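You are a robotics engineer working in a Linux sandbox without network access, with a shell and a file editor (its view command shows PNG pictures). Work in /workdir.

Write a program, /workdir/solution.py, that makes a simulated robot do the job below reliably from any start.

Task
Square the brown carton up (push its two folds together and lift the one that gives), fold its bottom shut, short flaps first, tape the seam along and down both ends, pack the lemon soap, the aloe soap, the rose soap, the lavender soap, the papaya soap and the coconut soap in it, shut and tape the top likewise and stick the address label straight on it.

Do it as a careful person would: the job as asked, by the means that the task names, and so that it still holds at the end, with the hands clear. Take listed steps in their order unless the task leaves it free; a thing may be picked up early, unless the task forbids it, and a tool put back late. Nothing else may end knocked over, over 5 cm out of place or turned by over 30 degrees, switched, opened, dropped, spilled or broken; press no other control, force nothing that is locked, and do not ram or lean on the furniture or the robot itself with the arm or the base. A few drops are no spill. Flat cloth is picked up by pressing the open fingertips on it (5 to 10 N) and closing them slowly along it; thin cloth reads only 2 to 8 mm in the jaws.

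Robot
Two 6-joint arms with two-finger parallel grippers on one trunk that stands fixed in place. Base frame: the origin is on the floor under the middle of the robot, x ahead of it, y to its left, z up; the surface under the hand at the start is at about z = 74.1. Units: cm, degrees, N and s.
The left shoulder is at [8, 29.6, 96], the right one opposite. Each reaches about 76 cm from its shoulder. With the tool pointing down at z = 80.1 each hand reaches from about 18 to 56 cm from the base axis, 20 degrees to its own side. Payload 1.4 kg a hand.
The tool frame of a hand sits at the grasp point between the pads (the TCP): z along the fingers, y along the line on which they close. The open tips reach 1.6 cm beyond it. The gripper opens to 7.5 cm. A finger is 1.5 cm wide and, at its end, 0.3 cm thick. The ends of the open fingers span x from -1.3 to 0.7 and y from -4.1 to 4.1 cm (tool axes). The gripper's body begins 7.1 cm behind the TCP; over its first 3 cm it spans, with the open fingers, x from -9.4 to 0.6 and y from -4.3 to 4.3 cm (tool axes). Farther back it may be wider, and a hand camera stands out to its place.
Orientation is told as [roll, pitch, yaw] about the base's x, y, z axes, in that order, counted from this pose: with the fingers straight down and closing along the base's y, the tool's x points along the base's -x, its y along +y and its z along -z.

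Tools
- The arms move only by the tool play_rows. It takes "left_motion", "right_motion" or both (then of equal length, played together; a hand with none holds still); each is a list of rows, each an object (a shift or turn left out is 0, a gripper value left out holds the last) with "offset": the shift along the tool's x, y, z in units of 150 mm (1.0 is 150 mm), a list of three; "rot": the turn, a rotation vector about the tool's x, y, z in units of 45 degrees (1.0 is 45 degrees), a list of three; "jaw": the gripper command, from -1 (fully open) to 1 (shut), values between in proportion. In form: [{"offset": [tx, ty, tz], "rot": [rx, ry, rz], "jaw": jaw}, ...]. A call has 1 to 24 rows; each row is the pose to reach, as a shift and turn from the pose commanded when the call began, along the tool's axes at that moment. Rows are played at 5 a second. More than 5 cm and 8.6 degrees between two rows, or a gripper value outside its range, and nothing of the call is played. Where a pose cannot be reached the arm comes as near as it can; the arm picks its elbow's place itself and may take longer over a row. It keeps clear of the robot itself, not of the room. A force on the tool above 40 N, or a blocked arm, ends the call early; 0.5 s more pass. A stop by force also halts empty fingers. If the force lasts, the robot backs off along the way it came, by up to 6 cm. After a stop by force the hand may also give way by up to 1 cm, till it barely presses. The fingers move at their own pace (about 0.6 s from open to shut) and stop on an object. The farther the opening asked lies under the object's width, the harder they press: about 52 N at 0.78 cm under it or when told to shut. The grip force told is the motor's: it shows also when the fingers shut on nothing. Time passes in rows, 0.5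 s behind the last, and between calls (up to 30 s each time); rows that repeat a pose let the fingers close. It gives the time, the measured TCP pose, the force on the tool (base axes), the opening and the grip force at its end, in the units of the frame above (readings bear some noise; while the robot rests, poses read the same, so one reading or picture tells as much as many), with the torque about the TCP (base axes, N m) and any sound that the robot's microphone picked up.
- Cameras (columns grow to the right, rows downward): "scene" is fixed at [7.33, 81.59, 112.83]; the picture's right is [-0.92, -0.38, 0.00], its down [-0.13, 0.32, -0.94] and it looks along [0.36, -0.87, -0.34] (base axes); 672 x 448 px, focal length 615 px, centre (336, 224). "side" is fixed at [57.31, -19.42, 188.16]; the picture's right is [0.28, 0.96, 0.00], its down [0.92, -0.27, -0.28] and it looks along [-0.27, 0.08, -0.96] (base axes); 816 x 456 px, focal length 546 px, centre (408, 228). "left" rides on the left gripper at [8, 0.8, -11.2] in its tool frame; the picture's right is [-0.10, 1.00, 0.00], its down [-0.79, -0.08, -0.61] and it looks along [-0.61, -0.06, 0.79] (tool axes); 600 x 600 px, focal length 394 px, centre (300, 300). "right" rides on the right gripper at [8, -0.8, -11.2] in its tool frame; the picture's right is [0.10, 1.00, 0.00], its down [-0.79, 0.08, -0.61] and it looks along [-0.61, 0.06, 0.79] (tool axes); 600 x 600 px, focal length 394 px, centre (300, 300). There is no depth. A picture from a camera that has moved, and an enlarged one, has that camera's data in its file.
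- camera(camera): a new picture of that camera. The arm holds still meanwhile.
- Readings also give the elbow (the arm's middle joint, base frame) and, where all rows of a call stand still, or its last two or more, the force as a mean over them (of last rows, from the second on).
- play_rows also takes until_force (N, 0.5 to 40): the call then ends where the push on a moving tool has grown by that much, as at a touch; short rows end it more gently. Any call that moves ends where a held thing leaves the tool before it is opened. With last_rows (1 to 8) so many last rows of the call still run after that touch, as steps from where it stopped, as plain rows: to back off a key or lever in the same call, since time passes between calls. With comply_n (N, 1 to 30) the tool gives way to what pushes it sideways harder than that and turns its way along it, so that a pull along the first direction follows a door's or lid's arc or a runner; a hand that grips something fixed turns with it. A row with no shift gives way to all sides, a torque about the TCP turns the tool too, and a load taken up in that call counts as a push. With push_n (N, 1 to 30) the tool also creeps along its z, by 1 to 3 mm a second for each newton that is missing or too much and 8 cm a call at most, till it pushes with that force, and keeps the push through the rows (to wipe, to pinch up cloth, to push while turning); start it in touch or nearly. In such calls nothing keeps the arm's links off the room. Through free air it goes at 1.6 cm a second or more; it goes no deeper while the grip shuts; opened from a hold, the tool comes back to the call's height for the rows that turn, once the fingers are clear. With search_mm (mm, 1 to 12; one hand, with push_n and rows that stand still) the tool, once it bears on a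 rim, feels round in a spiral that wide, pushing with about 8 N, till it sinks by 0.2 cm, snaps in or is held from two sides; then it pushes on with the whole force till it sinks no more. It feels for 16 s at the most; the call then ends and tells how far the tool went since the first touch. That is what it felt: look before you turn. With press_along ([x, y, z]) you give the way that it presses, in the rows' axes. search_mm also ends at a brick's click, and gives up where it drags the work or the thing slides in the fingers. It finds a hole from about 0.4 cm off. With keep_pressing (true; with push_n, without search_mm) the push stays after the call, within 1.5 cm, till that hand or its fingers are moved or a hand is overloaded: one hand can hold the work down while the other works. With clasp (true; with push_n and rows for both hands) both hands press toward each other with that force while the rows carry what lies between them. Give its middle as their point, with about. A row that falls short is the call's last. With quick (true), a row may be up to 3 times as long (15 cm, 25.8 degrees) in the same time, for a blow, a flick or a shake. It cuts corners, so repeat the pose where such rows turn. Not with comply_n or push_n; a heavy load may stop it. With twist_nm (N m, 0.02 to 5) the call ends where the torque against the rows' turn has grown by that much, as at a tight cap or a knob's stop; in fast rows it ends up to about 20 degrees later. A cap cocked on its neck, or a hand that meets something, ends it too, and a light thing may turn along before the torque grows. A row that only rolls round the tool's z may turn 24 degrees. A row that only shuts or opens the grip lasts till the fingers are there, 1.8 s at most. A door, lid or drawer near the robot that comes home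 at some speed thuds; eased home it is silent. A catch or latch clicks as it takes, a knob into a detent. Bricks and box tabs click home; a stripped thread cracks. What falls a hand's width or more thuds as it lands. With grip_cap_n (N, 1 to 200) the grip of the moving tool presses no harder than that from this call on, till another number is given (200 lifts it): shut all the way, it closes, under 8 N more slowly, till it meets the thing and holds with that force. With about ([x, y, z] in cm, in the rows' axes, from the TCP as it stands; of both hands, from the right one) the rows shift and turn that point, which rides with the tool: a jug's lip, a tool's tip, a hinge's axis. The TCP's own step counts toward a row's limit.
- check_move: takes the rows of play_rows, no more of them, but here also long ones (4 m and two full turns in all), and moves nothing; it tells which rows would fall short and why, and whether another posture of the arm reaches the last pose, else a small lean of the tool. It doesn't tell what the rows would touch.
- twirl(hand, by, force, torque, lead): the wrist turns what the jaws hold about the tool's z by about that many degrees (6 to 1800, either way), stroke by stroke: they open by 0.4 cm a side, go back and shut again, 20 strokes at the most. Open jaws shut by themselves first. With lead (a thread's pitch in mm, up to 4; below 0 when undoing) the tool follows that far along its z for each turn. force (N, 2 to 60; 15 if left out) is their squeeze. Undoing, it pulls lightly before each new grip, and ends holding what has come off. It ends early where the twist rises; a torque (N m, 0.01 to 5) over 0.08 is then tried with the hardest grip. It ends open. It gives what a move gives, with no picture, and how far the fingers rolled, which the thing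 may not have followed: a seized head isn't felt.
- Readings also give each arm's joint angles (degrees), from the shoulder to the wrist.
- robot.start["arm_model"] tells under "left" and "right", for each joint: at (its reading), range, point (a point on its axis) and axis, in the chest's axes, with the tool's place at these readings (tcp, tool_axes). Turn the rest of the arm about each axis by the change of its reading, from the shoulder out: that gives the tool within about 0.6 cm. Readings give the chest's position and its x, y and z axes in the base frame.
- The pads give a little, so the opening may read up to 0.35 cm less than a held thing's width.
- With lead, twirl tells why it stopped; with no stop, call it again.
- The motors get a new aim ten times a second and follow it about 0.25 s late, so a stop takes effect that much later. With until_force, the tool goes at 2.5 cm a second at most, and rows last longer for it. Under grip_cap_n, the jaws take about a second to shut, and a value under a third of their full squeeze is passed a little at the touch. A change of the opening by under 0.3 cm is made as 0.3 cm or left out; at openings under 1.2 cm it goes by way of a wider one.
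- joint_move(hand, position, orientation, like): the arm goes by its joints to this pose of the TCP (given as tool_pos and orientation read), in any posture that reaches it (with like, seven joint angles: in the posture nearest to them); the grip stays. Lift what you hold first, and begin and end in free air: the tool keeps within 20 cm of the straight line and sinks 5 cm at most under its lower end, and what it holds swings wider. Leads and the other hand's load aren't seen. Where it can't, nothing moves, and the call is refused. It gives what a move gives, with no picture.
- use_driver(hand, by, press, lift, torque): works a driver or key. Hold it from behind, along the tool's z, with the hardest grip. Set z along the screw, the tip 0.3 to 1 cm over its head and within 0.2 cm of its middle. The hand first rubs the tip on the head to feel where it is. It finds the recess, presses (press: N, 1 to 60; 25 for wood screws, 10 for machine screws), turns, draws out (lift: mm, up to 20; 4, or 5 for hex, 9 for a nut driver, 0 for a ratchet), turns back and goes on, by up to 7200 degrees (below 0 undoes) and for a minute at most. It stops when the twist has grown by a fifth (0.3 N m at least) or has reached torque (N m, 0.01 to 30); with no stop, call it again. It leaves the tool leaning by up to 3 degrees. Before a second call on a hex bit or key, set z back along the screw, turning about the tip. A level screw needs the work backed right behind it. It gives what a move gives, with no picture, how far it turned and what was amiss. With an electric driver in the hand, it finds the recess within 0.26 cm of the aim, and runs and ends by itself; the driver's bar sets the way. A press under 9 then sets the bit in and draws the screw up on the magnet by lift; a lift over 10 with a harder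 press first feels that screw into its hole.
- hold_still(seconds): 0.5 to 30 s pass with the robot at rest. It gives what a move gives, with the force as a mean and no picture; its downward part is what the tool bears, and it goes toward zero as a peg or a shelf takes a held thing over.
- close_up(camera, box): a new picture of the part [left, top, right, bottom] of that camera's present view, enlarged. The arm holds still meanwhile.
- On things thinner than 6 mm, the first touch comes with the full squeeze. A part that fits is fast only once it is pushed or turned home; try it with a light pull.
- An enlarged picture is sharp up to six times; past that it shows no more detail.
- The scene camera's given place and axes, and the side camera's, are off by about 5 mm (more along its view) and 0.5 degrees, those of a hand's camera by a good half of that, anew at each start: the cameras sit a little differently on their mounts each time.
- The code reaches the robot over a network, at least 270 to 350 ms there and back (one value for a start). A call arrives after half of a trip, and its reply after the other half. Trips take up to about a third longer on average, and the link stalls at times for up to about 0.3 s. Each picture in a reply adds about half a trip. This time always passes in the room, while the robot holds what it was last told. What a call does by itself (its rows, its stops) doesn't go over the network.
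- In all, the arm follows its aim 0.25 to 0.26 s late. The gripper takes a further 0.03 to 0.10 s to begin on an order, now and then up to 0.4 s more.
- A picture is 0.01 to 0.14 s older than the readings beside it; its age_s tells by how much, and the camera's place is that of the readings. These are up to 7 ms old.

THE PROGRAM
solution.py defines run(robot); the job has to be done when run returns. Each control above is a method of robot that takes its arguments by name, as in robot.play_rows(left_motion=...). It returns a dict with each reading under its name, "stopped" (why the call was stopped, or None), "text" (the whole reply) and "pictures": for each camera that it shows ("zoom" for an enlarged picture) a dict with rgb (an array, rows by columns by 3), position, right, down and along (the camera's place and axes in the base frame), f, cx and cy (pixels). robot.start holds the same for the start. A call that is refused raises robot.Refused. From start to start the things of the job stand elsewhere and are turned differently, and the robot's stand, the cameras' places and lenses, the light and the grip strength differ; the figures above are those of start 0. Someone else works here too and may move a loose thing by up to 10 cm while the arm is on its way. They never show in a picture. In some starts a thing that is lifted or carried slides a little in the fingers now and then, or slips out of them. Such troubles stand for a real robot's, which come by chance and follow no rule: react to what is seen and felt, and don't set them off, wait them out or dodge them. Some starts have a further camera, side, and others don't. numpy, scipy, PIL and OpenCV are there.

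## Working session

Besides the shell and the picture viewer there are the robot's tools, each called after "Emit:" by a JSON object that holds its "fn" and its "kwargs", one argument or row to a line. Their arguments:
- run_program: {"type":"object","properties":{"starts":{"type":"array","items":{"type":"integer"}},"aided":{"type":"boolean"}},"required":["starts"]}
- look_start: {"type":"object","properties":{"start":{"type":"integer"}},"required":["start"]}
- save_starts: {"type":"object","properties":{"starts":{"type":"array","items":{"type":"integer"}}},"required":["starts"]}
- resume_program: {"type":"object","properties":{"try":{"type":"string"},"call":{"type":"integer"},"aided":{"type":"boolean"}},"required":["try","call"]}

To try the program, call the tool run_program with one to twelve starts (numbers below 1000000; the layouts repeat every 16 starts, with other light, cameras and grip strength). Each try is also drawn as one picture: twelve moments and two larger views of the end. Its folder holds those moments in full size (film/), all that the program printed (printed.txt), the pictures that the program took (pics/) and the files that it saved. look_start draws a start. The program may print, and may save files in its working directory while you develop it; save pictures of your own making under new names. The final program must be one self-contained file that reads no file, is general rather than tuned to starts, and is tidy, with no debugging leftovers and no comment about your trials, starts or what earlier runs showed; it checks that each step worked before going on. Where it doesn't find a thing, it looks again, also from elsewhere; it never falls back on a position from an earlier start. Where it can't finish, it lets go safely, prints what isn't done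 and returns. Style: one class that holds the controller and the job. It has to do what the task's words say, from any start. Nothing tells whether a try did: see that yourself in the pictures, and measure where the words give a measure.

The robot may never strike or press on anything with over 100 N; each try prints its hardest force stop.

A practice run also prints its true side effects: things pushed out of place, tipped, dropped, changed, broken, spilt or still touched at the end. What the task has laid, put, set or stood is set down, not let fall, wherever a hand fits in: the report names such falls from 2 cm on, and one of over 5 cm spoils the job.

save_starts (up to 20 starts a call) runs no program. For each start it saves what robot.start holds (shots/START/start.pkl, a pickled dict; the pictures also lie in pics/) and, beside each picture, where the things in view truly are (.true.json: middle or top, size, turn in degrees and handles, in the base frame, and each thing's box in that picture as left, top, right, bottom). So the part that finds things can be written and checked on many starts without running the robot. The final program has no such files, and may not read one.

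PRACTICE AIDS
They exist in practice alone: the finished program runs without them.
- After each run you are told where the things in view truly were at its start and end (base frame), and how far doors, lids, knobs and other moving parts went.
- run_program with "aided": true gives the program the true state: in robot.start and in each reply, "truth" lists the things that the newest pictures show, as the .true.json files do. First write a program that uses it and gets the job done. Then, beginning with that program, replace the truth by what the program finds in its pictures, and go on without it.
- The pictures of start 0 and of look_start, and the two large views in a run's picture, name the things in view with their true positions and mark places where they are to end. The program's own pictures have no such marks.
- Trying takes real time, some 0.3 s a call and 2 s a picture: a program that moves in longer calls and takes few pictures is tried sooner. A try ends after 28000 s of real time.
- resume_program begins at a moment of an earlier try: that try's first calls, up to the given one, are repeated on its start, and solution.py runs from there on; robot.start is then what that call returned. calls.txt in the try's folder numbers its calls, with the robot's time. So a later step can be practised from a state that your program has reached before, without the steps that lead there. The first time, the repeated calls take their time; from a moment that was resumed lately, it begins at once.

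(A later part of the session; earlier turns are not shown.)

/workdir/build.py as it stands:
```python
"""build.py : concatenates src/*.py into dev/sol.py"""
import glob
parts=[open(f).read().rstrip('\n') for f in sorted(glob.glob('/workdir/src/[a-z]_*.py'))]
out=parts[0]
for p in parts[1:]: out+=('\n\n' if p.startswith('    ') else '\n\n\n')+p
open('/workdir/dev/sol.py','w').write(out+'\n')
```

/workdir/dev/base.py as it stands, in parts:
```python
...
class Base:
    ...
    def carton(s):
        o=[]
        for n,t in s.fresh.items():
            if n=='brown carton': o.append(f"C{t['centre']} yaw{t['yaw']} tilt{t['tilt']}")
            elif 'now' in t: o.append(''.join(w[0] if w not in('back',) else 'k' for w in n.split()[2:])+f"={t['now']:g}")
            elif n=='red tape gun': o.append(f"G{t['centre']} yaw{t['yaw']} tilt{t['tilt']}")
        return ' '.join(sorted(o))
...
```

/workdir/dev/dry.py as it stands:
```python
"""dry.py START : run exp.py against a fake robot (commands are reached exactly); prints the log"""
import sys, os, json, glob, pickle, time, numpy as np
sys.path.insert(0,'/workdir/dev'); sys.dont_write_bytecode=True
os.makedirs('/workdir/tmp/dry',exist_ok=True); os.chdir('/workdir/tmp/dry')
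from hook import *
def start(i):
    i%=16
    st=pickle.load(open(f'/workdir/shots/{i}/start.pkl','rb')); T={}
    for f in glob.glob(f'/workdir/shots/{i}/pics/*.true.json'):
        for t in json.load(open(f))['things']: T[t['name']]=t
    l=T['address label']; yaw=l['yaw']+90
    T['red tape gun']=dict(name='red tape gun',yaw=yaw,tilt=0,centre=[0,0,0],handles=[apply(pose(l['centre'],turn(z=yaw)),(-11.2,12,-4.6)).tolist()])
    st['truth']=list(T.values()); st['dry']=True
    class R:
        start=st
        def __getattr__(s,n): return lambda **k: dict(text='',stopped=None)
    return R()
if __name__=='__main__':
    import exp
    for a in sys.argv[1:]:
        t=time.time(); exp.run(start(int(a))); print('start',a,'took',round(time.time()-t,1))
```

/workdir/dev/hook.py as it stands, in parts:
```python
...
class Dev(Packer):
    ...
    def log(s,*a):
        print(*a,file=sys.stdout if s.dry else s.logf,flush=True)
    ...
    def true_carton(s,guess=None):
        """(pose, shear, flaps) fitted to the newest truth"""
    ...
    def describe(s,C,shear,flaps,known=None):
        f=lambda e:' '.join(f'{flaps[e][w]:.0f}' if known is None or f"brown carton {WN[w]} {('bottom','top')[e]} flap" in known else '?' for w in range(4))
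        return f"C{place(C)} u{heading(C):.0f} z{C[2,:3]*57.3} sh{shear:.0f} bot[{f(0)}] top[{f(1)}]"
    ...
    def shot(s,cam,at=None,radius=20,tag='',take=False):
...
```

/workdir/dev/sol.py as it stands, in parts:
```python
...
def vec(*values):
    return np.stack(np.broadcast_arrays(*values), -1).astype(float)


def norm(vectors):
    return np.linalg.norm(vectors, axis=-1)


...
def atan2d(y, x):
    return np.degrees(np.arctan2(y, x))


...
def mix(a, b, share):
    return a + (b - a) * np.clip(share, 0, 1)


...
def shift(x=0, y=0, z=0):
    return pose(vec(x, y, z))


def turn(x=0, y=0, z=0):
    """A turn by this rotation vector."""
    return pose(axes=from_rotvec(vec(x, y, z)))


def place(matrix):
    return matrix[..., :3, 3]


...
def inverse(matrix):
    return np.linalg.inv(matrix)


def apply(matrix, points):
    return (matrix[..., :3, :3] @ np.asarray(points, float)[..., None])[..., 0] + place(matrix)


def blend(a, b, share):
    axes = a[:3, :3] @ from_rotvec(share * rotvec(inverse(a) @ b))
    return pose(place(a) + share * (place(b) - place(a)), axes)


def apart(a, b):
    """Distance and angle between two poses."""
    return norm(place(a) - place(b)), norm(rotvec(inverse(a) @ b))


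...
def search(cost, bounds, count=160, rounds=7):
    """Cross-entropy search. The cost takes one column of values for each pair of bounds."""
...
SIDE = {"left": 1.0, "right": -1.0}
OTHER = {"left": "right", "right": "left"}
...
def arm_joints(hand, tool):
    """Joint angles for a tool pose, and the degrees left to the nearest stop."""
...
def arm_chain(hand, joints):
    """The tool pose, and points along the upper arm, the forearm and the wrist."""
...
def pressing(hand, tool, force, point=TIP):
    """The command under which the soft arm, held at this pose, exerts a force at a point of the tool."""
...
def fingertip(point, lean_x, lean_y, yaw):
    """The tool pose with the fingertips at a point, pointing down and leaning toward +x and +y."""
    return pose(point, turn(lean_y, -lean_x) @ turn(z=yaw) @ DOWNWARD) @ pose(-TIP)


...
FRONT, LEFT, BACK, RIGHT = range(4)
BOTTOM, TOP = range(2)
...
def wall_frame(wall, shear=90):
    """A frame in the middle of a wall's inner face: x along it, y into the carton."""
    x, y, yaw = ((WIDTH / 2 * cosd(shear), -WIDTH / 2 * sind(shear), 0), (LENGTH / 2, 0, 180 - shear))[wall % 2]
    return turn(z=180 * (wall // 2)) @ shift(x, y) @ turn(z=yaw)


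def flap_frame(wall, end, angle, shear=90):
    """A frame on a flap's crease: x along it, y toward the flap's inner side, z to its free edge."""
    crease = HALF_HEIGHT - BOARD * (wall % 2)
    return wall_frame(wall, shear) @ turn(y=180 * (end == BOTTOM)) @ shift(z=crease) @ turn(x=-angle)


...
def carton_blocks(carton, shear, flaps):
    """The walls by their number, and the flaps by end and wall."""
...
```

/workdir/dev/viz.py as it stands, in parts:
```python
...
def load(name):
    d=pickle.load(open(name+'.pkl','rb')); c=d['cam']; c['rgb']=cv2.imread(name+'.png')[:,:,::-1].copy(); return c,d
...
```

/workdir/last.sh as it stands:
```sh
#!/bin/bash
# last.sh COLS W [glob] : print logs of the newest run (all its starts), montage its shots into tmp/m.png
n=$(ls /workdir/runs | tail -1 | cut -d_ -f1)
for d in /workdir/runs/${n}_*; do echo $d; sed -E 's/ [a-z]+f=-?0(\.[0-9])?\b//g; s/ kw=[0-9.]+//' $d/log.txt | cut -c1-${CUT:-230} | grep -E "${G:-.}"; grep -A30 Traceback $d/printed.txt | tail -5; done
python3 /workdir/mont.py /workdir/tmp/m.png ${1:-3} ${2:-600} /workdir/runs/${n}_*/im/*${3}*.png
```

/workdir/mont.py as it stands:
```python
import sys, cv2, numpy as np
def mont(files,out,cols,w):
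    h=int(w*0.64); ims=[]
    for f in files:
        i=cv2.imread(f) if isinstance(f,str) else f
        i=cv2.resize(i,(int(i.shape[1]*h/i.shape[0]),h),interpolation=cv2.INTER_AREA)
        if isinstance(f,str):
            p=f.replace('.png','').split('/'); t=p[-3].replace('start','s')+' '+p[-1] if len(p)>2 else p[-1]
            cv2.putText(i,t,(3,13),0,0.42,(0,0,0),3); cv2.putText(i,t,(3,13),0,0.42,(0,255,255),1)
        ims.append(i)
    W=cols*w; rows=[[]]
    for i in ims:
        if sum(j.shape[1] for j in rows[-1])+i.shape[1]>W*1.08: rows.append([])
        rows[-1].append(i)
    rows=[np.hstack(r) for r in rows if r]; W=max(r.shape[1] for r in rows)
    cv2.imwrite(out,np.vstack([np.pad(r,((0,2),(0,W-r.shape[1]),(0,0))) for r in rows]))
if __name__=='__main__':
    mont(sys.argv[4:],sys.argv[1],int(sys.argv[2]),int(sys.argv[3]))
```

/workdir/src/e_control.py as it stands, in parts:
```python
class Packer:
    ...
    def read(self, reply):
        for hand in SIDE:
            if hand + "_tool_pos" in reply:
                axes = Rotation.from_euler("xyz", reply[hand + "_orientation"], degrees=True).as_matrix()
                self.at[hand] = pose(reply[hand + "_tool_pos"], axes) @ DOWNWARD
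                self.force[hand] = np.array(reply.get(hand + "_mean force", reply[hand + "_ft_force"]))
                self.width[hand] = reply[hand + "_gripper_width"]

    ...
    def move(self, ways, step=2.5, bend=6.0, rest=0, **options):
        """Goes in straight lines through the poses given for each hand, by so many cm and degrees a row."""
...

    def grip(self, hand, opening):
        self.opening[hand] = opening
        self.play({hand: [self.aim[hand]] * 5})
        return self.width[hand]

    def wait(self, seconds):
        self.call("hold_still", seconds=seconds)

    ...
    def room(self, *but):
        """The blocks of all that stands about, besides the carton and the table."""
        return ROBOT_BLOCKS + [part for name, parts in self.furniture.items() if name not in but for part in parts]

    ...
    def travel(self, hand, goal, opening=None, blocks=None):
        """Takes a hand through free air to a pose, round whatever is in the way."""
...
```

View /workdir/start0/pics/000_side.png

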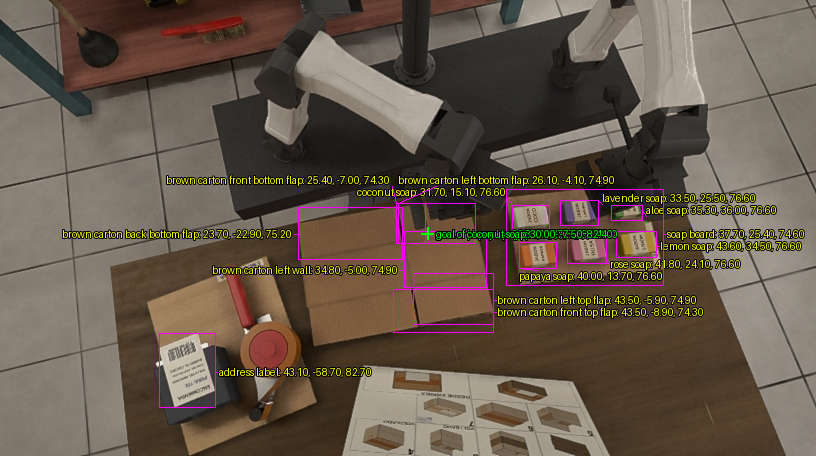

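```bash
cd /workdir && ./last.sh 3 600
```

```text
/workdir/runs/034_start9
C[42.5 -4.7 87.2] u149 z[ -0.3  -0.  -57.3] sh78 bot[0 -0 2 -0] top[0 0 0 0]
fold 1 [ -2.   31.8  24.3 -56.4  -4.9  15.7 -58.1] 2.8
#28 t74 travel<crease_short_flap |R [31.2 2.8 102.4] e[-0.3 -0.6 0.2] F[-1 -2 -2] w0.0 
#29 t78 crease_short_flap<run |R [36.9 2.2 99.8] e[-1.1 2.6 11.1] F[-6 -8 27] w0.0 
#30 shot side bent: C[47.3 -5.  87.3] u151 z[ -1.3   0.1 -57.3] sh101 bot[0 9 1 -0] top[? -0 10 ?] 
#31 hold_still 
#32 t92 crease_short_flap<run |R [36.7 1.2 100.5] e[-1.8 2.5 3.8] F[-4 3 8] w0.0 
#33 t94 crease_short_flap<run |R [38.2 -1.3 103.2] e[-0.3 0. 0.4] F[-1 -1 -2] w0.0 
#34 shot side free: C[46.8 -6.5 87.5] u150 z[ -1.3   0.4 -57.3] sh102 bot[0 -0 1 -0] top[? -0 1 ?] 
fold 3 [-1.9 30.9  9.2 43.7  7.6 -1.5 36.1] 6.3
#35 t100 travel<crease_short_flap |R [57.4 -15.3 103.4] e[-0.3 -0.1 0.5] F[0 0 0] w0.0 
#36 t104 crease_short_flap<run |R [53.3 -12.8 93.5] e[1.3 0.1 4.4] F[-2 -2 10] w0.0 
#37 shot side bent: C[44.2 -5.3 87.2] u150 z[  0.1  -0.1 -57.3] sh86 bot[0 -0 1 30] top[? ? ? 1] 
#38 hold_still 
#39 t128 crease_short_flap<run |R [50.6 -12.7 96.9] e[0.5 -0.1 -0.2] F[0 0 -1] w0.0 
#40 t130 crease_short_flap<run |R [50.2 -13. 103.5] e[0.1 -0.4 0.4] F[-2 -2 -3] w0.0 
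#41 shot side free: C[43.8 -5.6 87.2] u148 z[  0.    0.  -57.3] sh86 bot[0 -0 1 28] top[? -0 -0 ?] 
#42 shot scene : C[43.7 -5.6 87.2] u148 z[ -0.1   0.  -57.3] sh86 bot[0 -0 1 16] top[? -0 -0 ?] 
```

View /workdir/tmp/m.png

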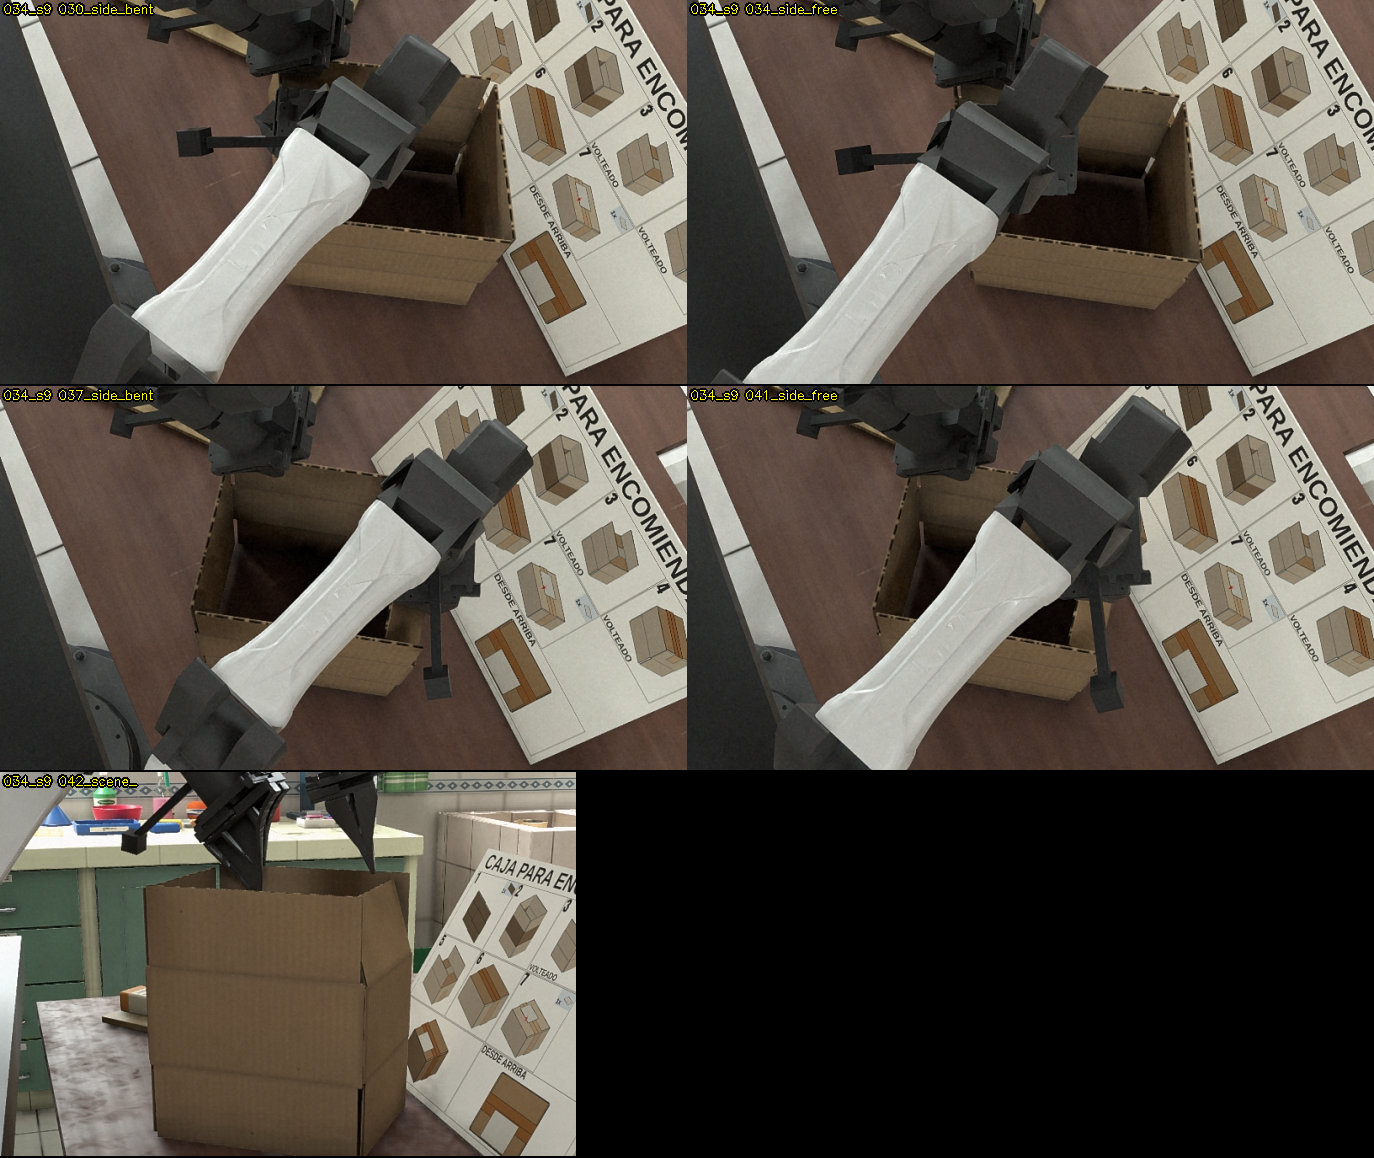

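```bash
cd /workdir
cat runs/032_start9/exp_copy.py; cut -c1-260 runs/032_start9/log.txt; cut -c1-260 runs/031_start9/log.txt; python3 mont.py tmp/m.png 3 600 runs/032_start9/im/*.png
```

```text
from steps import *
def run(robot):
    s=Base(robot,('031_start9',30))
    zt=s.mem['zt']; S=pose((42.55,-4.7,zt),rot(Z,-31)); s.mem['S']=S; mid=apply(S,(0,0,18))
    def short(t,r=6,up=0):
        o={}
        for h,sg in (('left',-1),('right',1)):
            p=(sg*(11-r*sind(t)+.7*cosd(t)),0,17.7+r*cosd(t)+.7*sind(t)+up)
            o[h]=finger(h,S,p,25,0,0) if h=='left' else finger(h,S,p,np.interp(t,[0,90],[8,0]),np.interp(t,[0,90],[38,18]),75)
        return o
    def arc(a,b,**k):
        w=[short(t) for t in np.linspace(a,b,int(abs(b-a)/10)+2)]
        s.move(**{h:[x[h] for x in w] for h in SIDE},**k)
    s.move(right=shifted(s.cmd['right'],(0,0,8))@pose(axes=rot(Y,-15)))
    s.swing(**short(-25,up=4),jaw={'left':0,'right':0})
    arc(-25,90,step=1.2); s.shot('scene',mid,18,'90')
    arc(90,120,step=1.2); s.shot('scene',mid,18,'120')
    arc(120,142,step=1.2); s.shot('side',mid,18,'142')
    s.wait(20)
    arc(142,60,step=3)
    s.move(**short(60,up=5))
    for w in (.5,1,2,4,8,16,30):
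        s.shot('side',mid,18,'free'); s.wait(w)
#31 t=74.9  | R [ 30.1 -32.1 103.4] e[ 0.  -0.1 -0.6] a1.3 F[-0.1 -0.3 -1.9] w0.0
#32 t=77.6  | L [ 30.    2.8 101.9] e[ 0.4 -0.3 -0.3] a0.5 F[ 1.7 -0.5  0.1] w0.0 | R [ 53.6 -13.4 102.1] e[-0.3 -0.5  0.2] a1.2 F[-2.2 -0.2 -1.9] w0.0
#33 t=81.7  | L [34.9  0.2 94.8] e[-2.6  1.9  1.1] a6.3 F[-6.6  3.6  6.7] w0.0 | R [50.8 -9.8 97.6] e[ 4.4 -1.9  3.8] a12.4 F[ 3.5 -4.6  5.8] w0.0
#34 shot scene 90: C[36.6, -12.6, 87.2] yaw-16.0 tilt90 fbf=-11 kbf=-9.1 kw=121.2 lbf=23.4 ltf=-0 lw=58.8 rbf=20.2 rw=58.8
#35 t=84.1  | L [35.7 -1.1 92.8] e[-1.4  0.3  2.2] a1.8 F[-7.4  3.7 12.1] w0.0 | R [51.5 -9.5 95.8] e[ 4.7 -1.4  5.1] a13.5 F[ 5.7 -3.6 10. ] w0.0
#36 shot scene 120: C[36.3, -13.1, 87.2] yaw-7.0 tilt90 fbf=-15.3 kbf=-14.6 kw=135.2 lbf=22.4 ltf=-0 lw=44.8 rbf=21.5 rw=44.8
#37 t=86.3  | L [35.7 -1.3 92.6] e[-0.3 -0.6  3.9] a2.9 F[-7.5  4.2 16.5] w0.0 | R [51.8 -9.7 94.3] e[ 3.9 -0.9  5.4] a12.2 F[ 2.9 -3.4 12.1] w0.0
#38 shot side 142: C[36.1, -12.7, 87.2] yaw-6.0 tilt90 fbf=-13 kbf=-14.1 kw=138.2 lbf=18.5 ltf=-0 lw=41.8 rbf=19.8 rw=41.8
#39 t=107.8 wait | L [35.7 -1.3 92.6] e[-0.3 -0.6  3.8] a2.9 F[-7.2  4.2 15.3] w0.0 | R [51.8 -9.7 94.2] e[ 3.9 -0.9  5.4] a12.2 F[ 3.6 -3.5 13.2] w0.0
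#40 t=110.7  | L [35.5 -0.9 95.1] e[-0.9  0.1 -1.5] a3.7 F[-2.1  1.5 -0.5] w0.0 | R [48.  -8.8 96.2] e[ 0.8 -0.2 -0.4] a0.8 F[ 3.  -0.2 -0.6] w0.0
#41 t=111.9  | L [ 36.1  -1.1 101. ] e[-0.4 -0.1 -0.6] a1.4 F[-1.5  1.6 -1.8] w0.0 | R [ 47.3  -9.  102.2] e[ 0.1 -0.4  0.6] a1.3 F[-2.5 -1.5 -1.3] w0.0
#42 shot side free: C[39.8, -14.4, 87.2] yaw8.0 tilt90 fbf=-4.3 kbf=-1.8 kw=125.9 lbf=8.6 ltf=-0 lw=54.1 rbf=6.3 rw=54.1
#43 t=113.8 wait | L [ 36.1  -1.1 101. ] e[-0.4 -0.1 -0.6] a1.2 F[-1.  1. -1.] w0.0 | R [ 47.2  -9.  102.2] e[-0.  -0.4  0.6] a1.1 F[-1.8 -0.9 -1.2] w0.0
#44 shot side free: C[39.8, -14.4, 87.2] yaw8.0 tilt90 fbf=-4.3 kbf=-1.8 kw=125.9 lbf=8.6 ltf=-0 lw=54.1 rbf=6.3 rw=54.1
#45 t=116.2 wait | L [ 36.1  -1.1 101. ] e[-0.4 -0.1 -0.6] a1.2 F[-1.1  0.9 -0.8] w0.0 | R [ 47.2  -9.  102.2] e[-0.  -0.4  0.6] a1.1 F[-1.9 -0.9 -1.2] w0.0
#46 shot side free: C[39.8, -14.4, 87.2] yaw8.0 tilt90 fbf=-4.3 kbf=-1.8 kw=125.9 lbf=8.6 ltf=-0 lw=54.1 rbf=6.3 rw=54.1
#47 t=119.7 wait | L [ 36.1  -1.1 101. ] e[-0.4 -0.1 -0.6] a1.2 F[-1.   1.  -0.7] w0.0 | R [ 47.2  -9.  102.2] e[-0.  -0.4  0.6] a1.1 F[-1.9 -0.8 -1.2] w0.0
#48 shot side free: C[39.8, -14.4, 87.2] yaw8.0 tilt90 fbf=-4.3 kbf=-1.8 kw=125.9 lbf=8.6 ltf=-0 lw=54.1 rbf=6.3 rw=54.1
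#49 t=125.1 wait | L [ 36.1  -1.1 101. ] e[-0.4 -0.1 -0.6] a1.2 F[-1.   1.  -0.8] w0.0 | R [ 47.2  -9.  102.2] e[-0.  -0.4  0.6] a1.1 F[-1.9 -0.9 -1.2] w0.0
#50 shot side free: C[39.8, -14.4, 87.2] yaw8.0 tilt90 fbf=-4.3 kbf=-1.8 kw=125.9 lbf=8.6 ltf=-0 lw=54.1 rbf=6.3 rw=54.1
#51 t=134.5 wait | L [ 36.1  -1.1 101. ] e[-0.4 -0.1 -0.6] a1.2 F[-0.9  1.  -0.7] w0.0 | R [ 47.2  -9.  102.2] e[-0.  -0.4  0.6] a1.1 F[-2.  -0.8 -1.2] w0.0
#52 shot side free: C[39.8, -14.4, 87.2] yaw8.0 tilt90 fbf=-4.3 kbf=-1.8 kw=125.9 lbf=8.6 ltf=-0 lw=54.1 rbf=6.3 rw=54.1
#53 t=151.9 wait | L [ 36.1  -1.1 101. ] e[-0.4 -0.1 -0.6] a1.2 F[-0.9  1.  -0.7] w0.0 | R [ 47.2  -9.  102.2] e[-0.  -0.4  0.6] a1.1 F[-2.  -0.9 -1.2] w0.0
#54 shot side free: C[39.8, -14.4, 87.2] yaw8.0 tilt90 fbf=-4.3 kbf=-1.8 kw=125.9 lbf=8.6 ltf=-0 lw=54.1 rbf=6.3 rw=54.1
#55 t=183.3 wait | L [ 36.1  -1.1 101. ] e[-0.4 -0.1 -0.6] a1.2 F[-0.9  1.  -0.7] w0.0 | R [ 47.2  -9.  102.2] e[-0.  -0.4  0.6] a1.1 F[-2.  -0.8 -1.1] w0.0
#18 t=51.9  | L [24.5 -4.5 99. ] e[ 0.2 -0.2 -0.7] a1.5 F[ 0.1 -0.7  0.6] w7.51 | R [ 30.2 -32.1  95.9] e[ 0.2 -0.1 -0.1] a1.3 F[ 1.5 -0.4  1.1] w0.0
#19 t=54.8  | L [28.8 -7.3 90.1] e[-0.2  0.4 -0.5] a1.2 F[-1.  -0.1  0.3] w7.51
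#20 shot scene at: C[39.4, -10.4, 74.2] yaw-87.0 tilt0 fbf=0.3 kbf=0 ktf=0 kw=104.1 lbf=-0 ltf=-0 lw=75.9 rbf=-0 rw=75.9
#21 t=57.5  | L [28.9 -7.8 91.9] e[ 0.  -0.  -0.4] a0.6 F[ 0.1  0.3 -0.6] w0.27
#22 shot scene grip: C[37.4, -7.9, 75.5] yaw-88.0 tilt7 fbf=0.3 kbf=-7.5 ktf=0 kw=115.4 lbf=-0 ltf=-0 lw=64.6 rbf=-0 rw=64.6
#23 t=63.7  | L [ 42.1   3.4 102.8] e[-0.1  0.1 -0.7] a2.5 F[-1.1  0.7 -1. ] w0.27
#24 t=65.0  | L [ 41.7   4.7 101.2] e[-0.2  0.1 -1.2] a3.6 F[ 1.7 -1.6 -0.3] w0.27
#25 shot scene hang: C[36.8, -10.7, 88.4] yaw-32.0 tilt84 fbf=0.3 kbf=-2.1 ktf=0 kw=101.1 lbf=-0 lw=78.9 rbf=-0 rw=78.9
#26 t=68.5  | L [42.1  5.4 98.1] e[-0.4 -0.2  0.2] a1.3 F[-0.2 -0.7  4.4] w0.27
#27 shot scene down: C[37.0, -10.7, 87.2] yaw-31.0 tilt90 fbf=0.3 kbf=2.4 ktf=0.2 kw=101.6 lbf=-0 lw=78.4 rbf=-0 rw=78.4
#28 t=70.9 grip | L [42.3  5.5 97.9] e[-0.2 -0.1 -0. ] a1.0 F[ 0.4 -0.5  1.1] w3.97
#29 t=72.6  | L [ 40.5   6.7 104. ] e[ 0.2 -0.1 -1. ] a1.6 F[ 0.2  0.  -0.5] w3.97
#30 shot scene free: C[37.0, -10.7, 87.2] yaw-31.0 tilt90 G[43.6, -40.0, 78.0] yaw3.0 tilt0 fbf=0.3 kbf=1.3 kw=101.6 lbf=-0 lw=78.4 rbf=-0 rw=78.4
```

View /workdir/tmp/m.png

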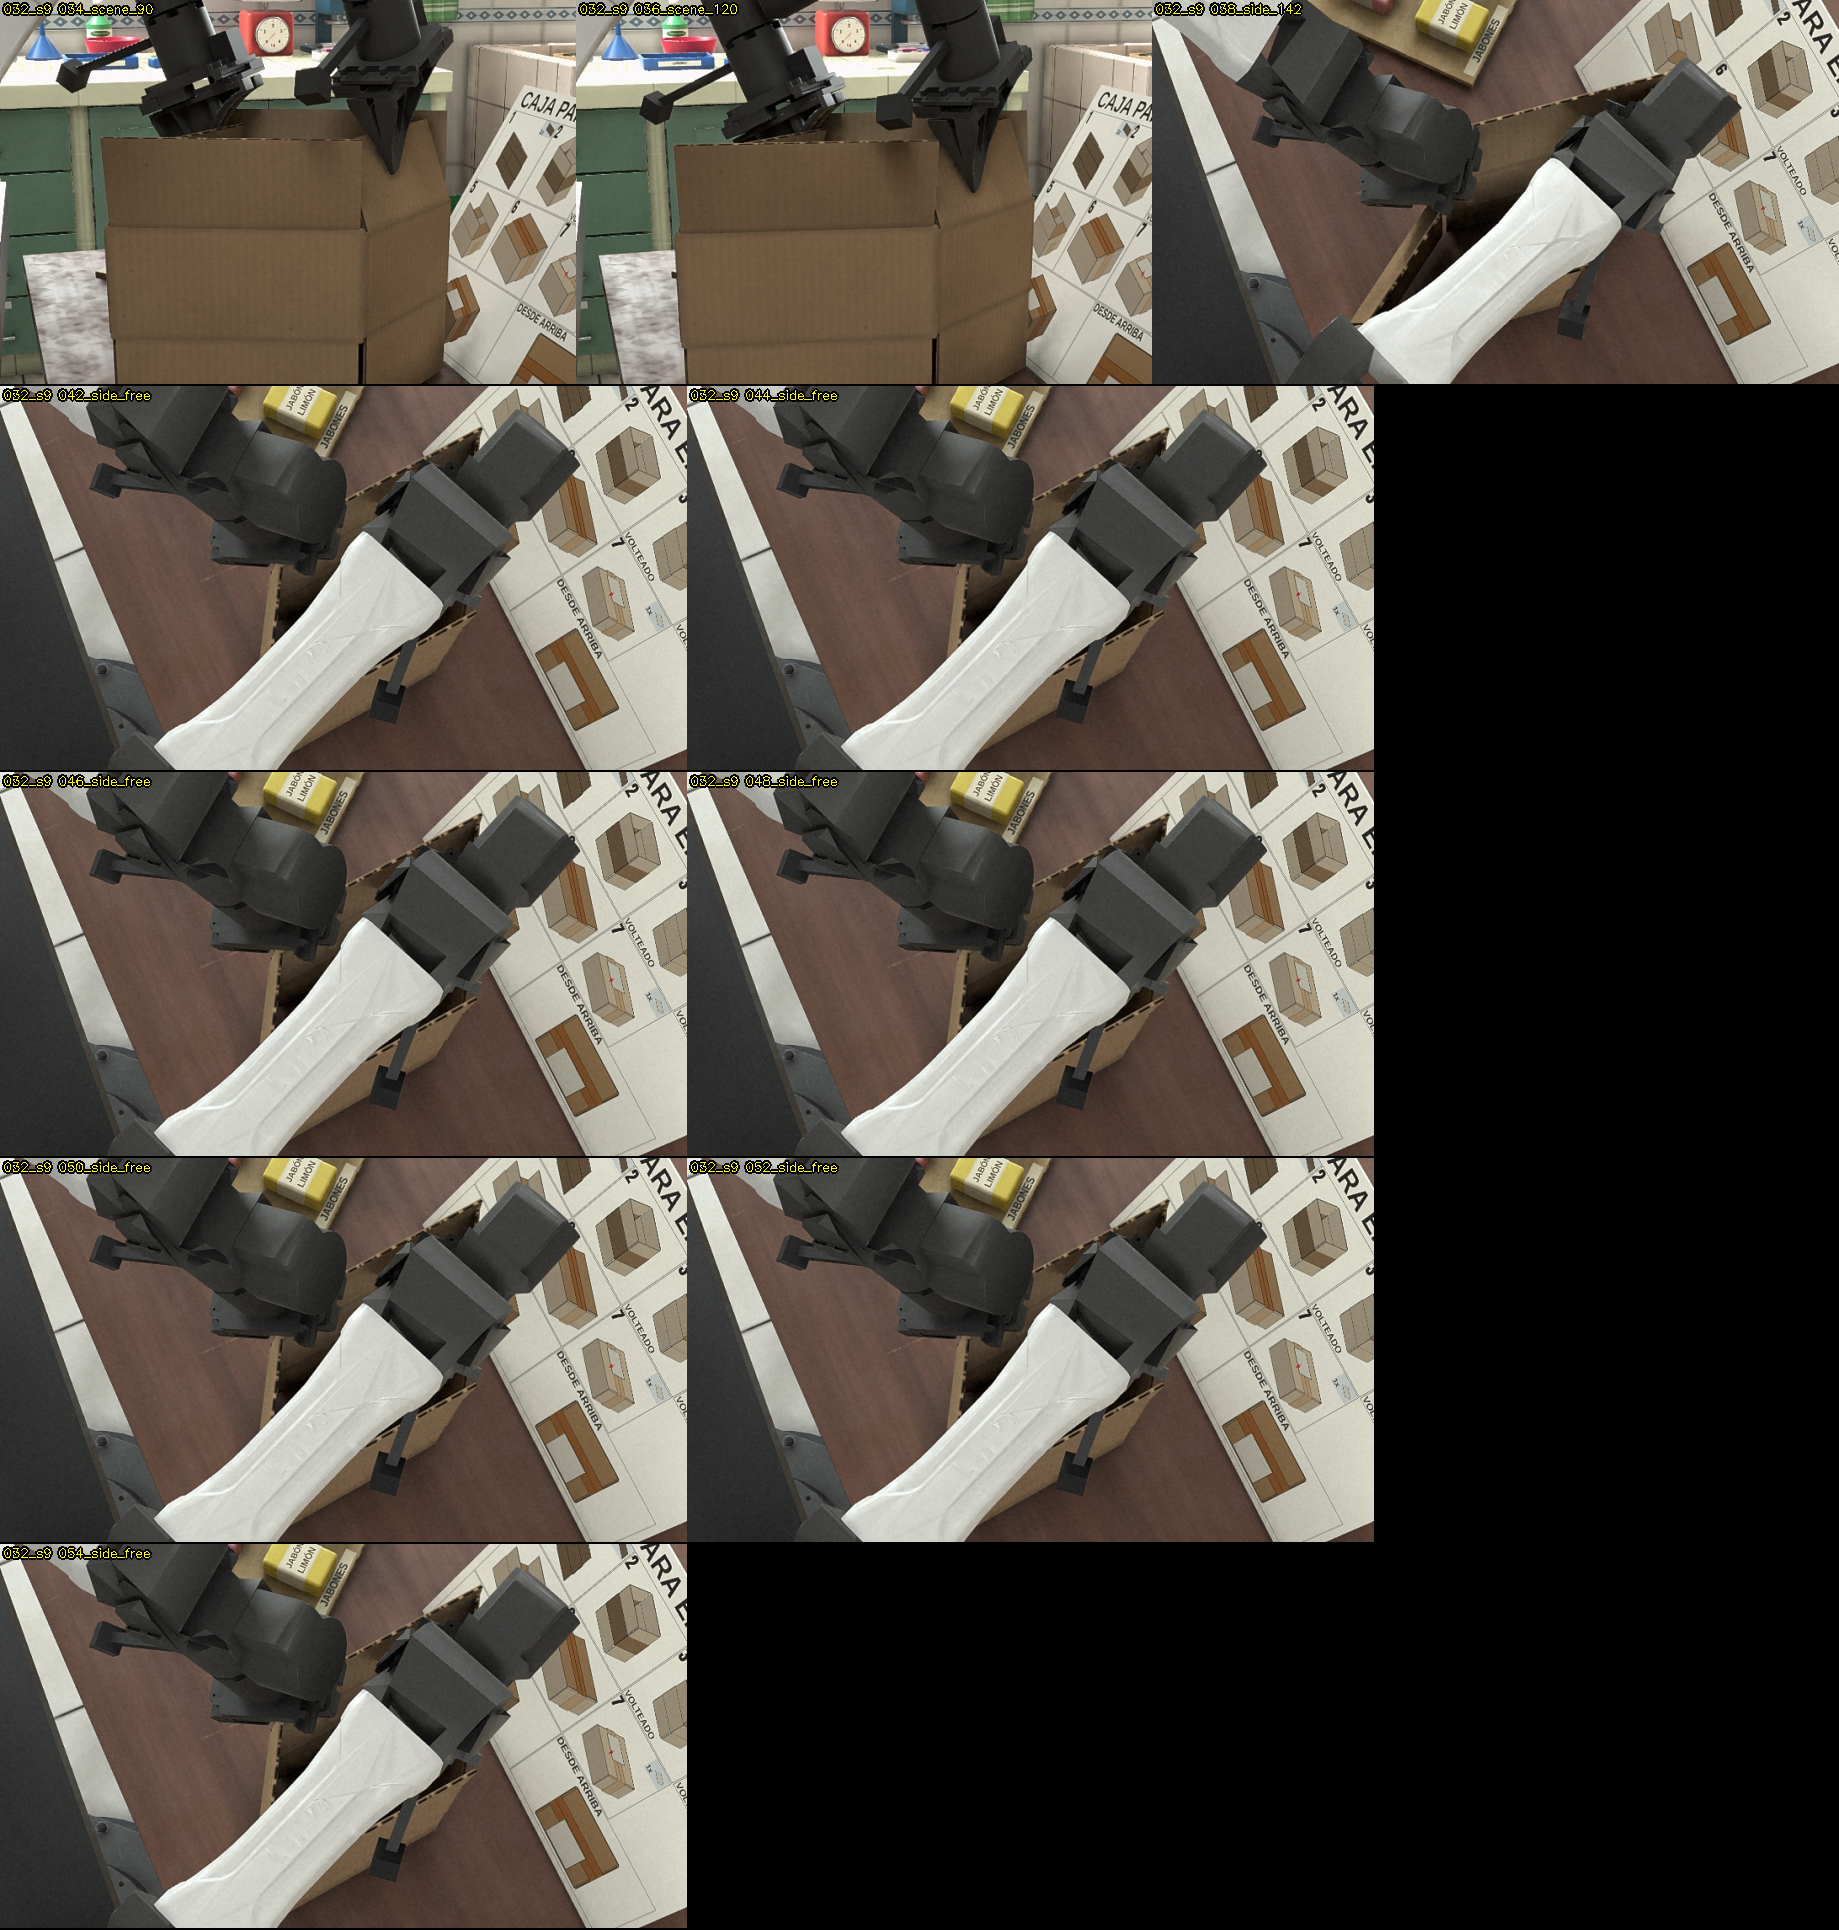

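```bash
cd /workdir && python3 - <<'E'
import re
p='src/e_control.py'; s=open(p).read()
s=s.replace('''    def grip(self, hand, opening):''','''    def settle(self, goals, within=0.25, most=3.0, tries=3):
        """Makes up for the arms' softness: aims beyond the goals, by so many cm at most, till the hands are there."""
        for _ in range(tries):
            aims = {}
            for hand, goal in goals.items():
                distance, angle = apart(goal, self.at[hand])
                if distance > within or angle > 6 * within:
                    wanted, got, aimed = arm_joints(hand, np.array([goal, self.at[hand], self.aim[hand]]))[0]
                    beyond = arm_chain(hand, aimed + wanted - got)[0]
                    aims[hand] = blend(goal, beyond, min(1.0, most / max(apart(goal, beyond)[0], 0.01)))
            if not aims or not self.move(aims, step=1.0):
                break

    def grip(self, hand, opening):''')
open(p,'w').write(s)
E
cat > src/h_flaps.py <<'E'
    # Flaps

    def plan_fold(self, hand, end, wall, track, alongs):
        """The way on which a closed hand bends a flap in. The track's points lie inward and up from the crease."""
        inward, up = np.array(track, float).T
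        flaps = self.flaps.tolist()
        flaps[end][wall] = np.maximum(atan2d(inward, up) + 7, self.flaps[end, wall])
        panels = carton_blocks(self.carton, self.shear, flaps)
        touched = [panels.pop((end, wall)), panels.pop(wall)]
        crease = self.carton @ flap_frame(wall, end, 0, self.shear)
        reach = place(self.carton) - vec(6, 30 * SIDE[hand], 0)
        share = (atan2d(inward, up) - 20) / 90

        def way(*values):
            along, lean_x, lean_y, yaw = (mix(a, b, share) for a, b in zip(values[:4], values[4:]))
            return fingertip(apply(crease, vec(along, inward, up)), lean_x, lean_y, atan2d(reach[1], reach[0]) + yaw)

        def cost(*values):
            change = norm(vec(*values[1:4]) - vec(*values[5:]))[:, 0]
            return self.risk(hand, way(*values), self.room() + list(panels.values()), touched) + change / 30

        leans = [(-50, 50), (-50, 50), (-100, 100)]
        values, risk = search(cost, [alongs] + leans + [(-3, 3)] + leans)
        self.log('fold', wall, values, round(risk, 1))
        return way(*values)

    def crease_short_flap(self, hand, end, wall, holding, hold=10):
        self.opening[hand] = 0
        other = OTHER[hand]
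        crease = self.carton @ flap_frame(wall, end, 0, self.shear)
        near = np.sign(apply(inverse(crease), place(holding))[0])
        track = [(-3, 10), (-2.5, 5.5), (0, 5.5), (2, 5.3), (4, 4.8), (5, 2.5), (5, 0), (4.5, -2), (3.6, -4), (2.2, -5.5)]
        way = self.plan_fold(hand, end, wall, track, sorted((3.5 * near, 5 * near)))
        self.travel(hand, way[0])
        inward = crease[:3, 1]
        self.move({hand: way[1]}, step=1.5)
        self.move({hand: pressing(hand, way[2:5], 2.5 * inward), other: pressing(other, holding, -2.5 * inward - 5 * Z)}, step=1)
        self.shot('scene', tag='pushed')
        self.settle({hand: way[4]}, within=0.6)
        self.move({hand: [pressing(hand, way[5], inward), way[6]], other: pressing(other, holding, -5 * Z)}, step=1)
        self.shot('scene', tag='90')
        self.move({hand: pressing(hand, way[7:], np.outer([1, 3, 5], -inward)),
                   other: pressing(other, holding, np.outer([1, 3, 5], inward) - 5 * Z)}, step=1)
        self.shot('scene', tag='bent')
        self.wait(hold)
        self.move({hand: [*way[:4:-1], shift(z=7) @ way[5]], other: pressing(other, holding, -5 * Z)})
        self.wait(1)
        self.shot('side', tag='free', take=True)
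E
cat > dev/exp.py <<'E'
from hook import *
def run(robot):
    s=Dev(robot,('031_start9',27))
    s.fresh=pickle.load(open('/workdir/runs/031_start9/st/27.pkl','rb'))['fresh']
    s.carton,s.shear,s.flaps=s.true_carton(); s.log(s.describe(s.carton,s.shear,s.flaps))
    def pinch(angle): return s.carton@flap_frame(BACK,BOTTOM,angle,s.shear)@shift(0,-.18,6)@turn(y=10)@turn(x=180)
    g=pinch(0)
    if g[:3,1]@s.aim['left'][:3,1]<0:
        def pinch(angle): return s.carton@flap_frame(BACK,BOTTOM,angle,s.shear)@shift(0,-.18,6)@turn(y=190)
    s.log(pinch(0)[:3,2],s.aim['left'][:3,2])
    s.grip('left',3)
    s.move({'left':pinch(0)}); s.settle({'left':pinch(0)})
    s.grip('left',0)
    H=pinch(-12)
    s.move({'left':pressing('left',np.array([pinch(0),H]),-5*Z)})
    s.shot('scene',take=True)
    s.carton=s.carton@wall_frame(BACK,s.shear)@inverse(wall_frame(BACK,86)); s.shear=86
    s.crease_short_flap('right',BOTTOM,LEFT,H)
    if s.dry: s.flaps[0,1]=85
    s.crease_short_flap('right',BOTTOM,RIGHT,H,hold=20)
    s.shot('scene')
E
python3 dev/dry.py 9
```

```text
C[42.5 -4.7 87.2] u149 z[ -0.3  -0.  -57.3] sh78 bot[0 -0 2 -0] top[0 0 0 0]
[ 0.2 -0.1 -1. ] [ 0.5 -0.3 -0.8]
#28 t0 grip<run |L [42.5 5.6 97.9] q[34. 12. 97. 33. 93. 4.] 
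  !! margin left -52.4 [34.2 61.3 13.8 94.7 90.5  2.8]Traceback (most recent call last):
  File "/workdir/dev/dry.py", line 21, in <module>
    t=time.time(); exp.run(start(int(a))); print('start',a,'took',round(time.time()-t,1))
                   ~~~~~~~^^^^^^^^^^^^^^^
  File "/workdir/dev/exp.py", line 12, in run
    s.move({'left':pinch(0)}); s.settle({'left':pinch(0)})
    ~~~~~~^^^^^^^^^^^^^^^^^^^
  File "/workdir/dev/sol.py", line 313, in move
    return self.play({hand: path + path[-1:] * rest for hand, path in paths.items()}, **options)
           ~~~~~~~~~^^^^^^^^^^^^^^^^^^^^^^^^^^^^^^^^^^^^^^^^^^^^^^^^^^^^^^^^^^^^^^^^^^^^^^^^^^^^
  File "/workdir/dev/hook.py", line 44, in play
    ok=super().play(paths,**kw); r=s.last
  File "/workdir/dev/sol.py", line 288, in play
    raise RuntimeError(f"the {hand} arm can't reach that far")
RuntimeError: the left arm can't reach that far
```

```bash
cd /workdir && tail -3 runs/034_start9/calls.txt | cut -c1-200; cat > dev/exp.py <<'E'
from hook import *
def run(robot):
    s=Dev(robot,('034_start9',42))
    s.carton,s.shear,s.flaps=s.true_carton(); s.log(s.describe(s.carton,s.shear,s.flaps))
    C=s.carton@flap_frame(BACK,BOTTOM,0,s.shear)
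    H=C@turn(x=12)@inverse(C)@s.at['left']
    s.move({'left':pressing('left',np.array([s.at['left'],H]),-5*Z)})
    s.shot('scene',take=True)
    s.crease_short_flap('right',BOTTOM,RIGHT,H)
    if s.dry: s.flaps[0,3]=85
    s.crease_short_flap('right',BOTTOM,LEFT,H,hold=20)
    s.shot('scene')
E
python3 dev/dry.py 9
```

```text
40 129.8 s play_rows
41 130.1 s close_up
42 130.7 s close_up
C[43.7 -5.6 87.2] u148 z[ -0.1   0.  -57.3] sh86 bot[0 -0 1 16] top[0 -0 -0 0]
#43 t0 run |L [41.6 7.3 95.2] q[28. 14. 98. 36. 79. 6.] 
fold 3 [ 3.5 22.4 12.7 97.8  3.  21.5 15.5 95.4] 0.1
#45 t0 travel<crease_short_flap |R [57.1 -10.9 103.4] q[24. 41. 43. 71. 88. -106.] 
#46 t0 crease_short_flap<run |R [56.7 -10.6 98.9] q[25. 36. 61. 57. 88. -105.] 
#47 t0 crease_short_flap<run |R [50.3 -6. 97.7] q[33. 28. 75. 52. 88. -98.] |L [42.9 6.6 96. ] q[28. 14. 98. 33. 79. 6.] 
#49 t0 settle<crease_short_flap |R [51.4 -6.9 98.2] q[32. 28. 75. 51. 90. -98.] 
#50 t0 crease_short_flap<run |R [50.4 -6.6 93.4] q[32. 27. 87. 39. 89. -96.] |L [41.6 7.3 95.2] q[28. 14. 98. 36. 79. 6.] 
#52 t0 crease_short_flap<run |R [54.9 -10.4 89.2] q[27. 33. 91. 26. 91. -99.] |L [39. 8.7 94. ] q[28. 14. 99. 42. 79. 6.] 
#54 hold_still 
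#55 t0 crease_short_flap<run |R [50.5 -6.5 102.9] q[33. 28. 65. 61. 90. -97.] |L [41.6 7.3 95.2] q[28. 14. 98. 36. 79. 6.] 
#56 hold_still 
fold 1 [ -3.8  50.   25.2 -10.5  -0.3  -2.3   7.2 -62.7] 3.7
#58 t0 travel<crease_short_flap |R [32.8 4.4 102.5] q[60. 1. 107. 20. 117. 24.] 
#59 t0 crease_short_flap<run |R [33.2 4.1 98.1] q[59. 3. 116. 9. 116. 24.] 
#60 t0 crease_short_flap<run |R [39.3 -1.1 97.9] q[43. 7. 106. 23. 103. 29.] |L [40.3 8. 94.6] q[28. 14. 99. 39. 79. 6.] 
#62 t0 settle<crease_short_flap |R [38.2 -0.2 97.7] q[44. 7. 106. 24. 100. 29.] 
#63 t0 crease_short_flap<run |R [38.6 -2. 93.4] q[34. 28. 81. 57. 86. 53.] |L [41.6 7.3 95.2] q[28. 14. 98. 36. 79. 6.] 
#65 t0 crease_short_flap<run |R [33.7 0.3 88.4] q[37. 37. 80. 63. 78. 66.] |L [44.1 6. 96.9] q[28. 14. 97. 29. 79. 6.] 
#67 hold_still 
#68 t0 crease_short_flap<run |R [38.8 -1.4 102.7] q[38. 17. 78. 56. 92. 40.] |L [41.6 7.3 95.2] q[28. 14. 98. 36. 79. 6.] 
#69 hold_still 
start 9 took 2.3
```

Emit:
{"fn": "resume_program", "kwargs": {
  "try": "034_start9",
  "call": 42,
  "aided": true
}}

```text
start 9: the program ran to its end; ended at 211 s after 30 calls; force stops 0; side effects: soap carton left bottom is still touched; soap carton back bottom is still touched; picture: runs/035_start9/film.png
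truly, at the start (base frame, cm): brown carton middle [39.3, -3.3, 74.2], turned -87.0 degrees; lemon soap middle [47.9, 20.5, 76.7], turned 42.0 degrees; brown carton inside top [34.9, -3.5, 82.4], turned -87.0 degrees; aloe soap middle [54.1, 26.2, 76.7], turned 42.0 degrees; rose soap middle [40.7, 28.4, 76.7], turned 42.0 degrees; lavender soap middle [46.9, 34.0, 76.7], turned 42.0 degrees; papaya soap middle [33.5, 36.3, 76.7], turned 42.0 degrees; coconut soap middle [39.7, 41.9, 76.7], turned 42.0 degrees; address label middle [46.0, -53.9, 82.6], turned -87.0 degrees; brown carton left bottom flap middle [30.4, -0.7, 74.9], turned to 0.0 degrees (shut 90.0, open 0.0); brown carton front bottom flap middle [30.2, -3.7, 74.2], turned to 0.0 degrees (shut 90.0, open 0.0); soap board middle [44.2, 30.8, 74.6], turned 42.0 degrees; brown carton left wall middle [39.2, -0.2, 74.9], turned to 2.0 degrees (shut 90.0, open 0.0); brown carton back bottom flap middle [31.1, -19.7, 75.2], turned to 0.0 degrees (shut 90.0, open 0.0); brown carton left top flap middle [47.9, 0.2, 74.9], turned to 0.0 degrees (shut 90.0, open 0.0); brown carton back wall middle [40.2, -19.2, 75.2], turned to 178.0 degrees (shut 90.0, open 0.0)
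truly, at the end (base frame, cm): brown carton middle [44.7, -13.8, 88.5], turned -29.0 degrees; lemon soap middle [47.9, 20.5, 76.7], turned 42.0 degrees; brown carton inside top [48.9, -6.3, 92.3], turned -29.0 degrees; aloe soap middle [54.1, 26.2, 76.7], turned 42.0 degrees; rose soap middle [40.7, 28.4, 76.7], turned 42.0 degrees; lavender soap middle [46.9, 34.0, 76.7], turned 42.0 degrees; papaya soap middle [33.5, 36.3, 76.7], turned 42.0 degrees; coconut soap middle [39.7, 41.9, 76.7], turned 42.0 degrees; address label middle [46.0, -53.9, 82.6], turned -87.0 degrees; brown carton left bottom flap middle [37.9, 0.1, 96.5], turned to 4.4 degrees (shut 90.0, open 0.0); brown carton back bottom flap middle [49.7, 2.8, 96.2], turned to -3.2 degrees (shut 90.0, open 0.0); brown carton back wall middle [49.2, 1.9, 87.2], turned to 76.6 degrees (shut 90.0, open 0.0); brown carton left wall middle [37.2, -0.5, 87.8], turned to 103.4 degrees (shut 90.0, open 0.0); brown carton front bottom flap middle [44.8, -13.5, 97.6], turned to -7.0 degrees (shut 90.0, open 0.0); brown carton right bottom flap middle [54.8, -10.2, 95.9], turned to 34.8 degrees (shut 90.0, open 0.0); brown carton back top flap middle [48.9, 1.3, 78.0], turned to -2.2 degrees (shut 90.0, open 0.0)
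truly, parts that move: brown carton left bottom flap turns from 90 (shut) to 0 (open) degrees: 0 at the start, 0 to 10 on the way, 4.4 at the end; brown carton front bottom flap turns from 90 (shut) to 0 (open) degrees: 0 at the start, -11.1 to 0.3 on the way, -7 at the end; brown carton left wall turns from 90 (shut) to 0 (open) degrees: 2 at the start, 2 to 108.1 on the way, 103.4 at the end; brown carton back bottom flap turns from 90 (shut) to 0 (open) degrees: 0 at the start, -9.5 to 2.4 on the way, -3.2 at the end; brown carton left top flap turns from 90 (shut) to 0 (open) degrees: 0 at the start, 0 to 0 on the way, -0 at the end; brown carton back wall turns from 90 (shut) to 0 (open) degrees: 178 at the start, 71.9 to 178 on the way, 76.6 at the end; brown carton right bottom flap turns from 90 (shut) to 0 (open) degrees: -0 at the start, -0 to 62.6 on the way, 34.8 at the end; brown carton right wall turns from 90 (shut) to 0 (open) degrees: 78.4 at the start, 62.5 to 103.4 on the way, 103.4 at the end
```

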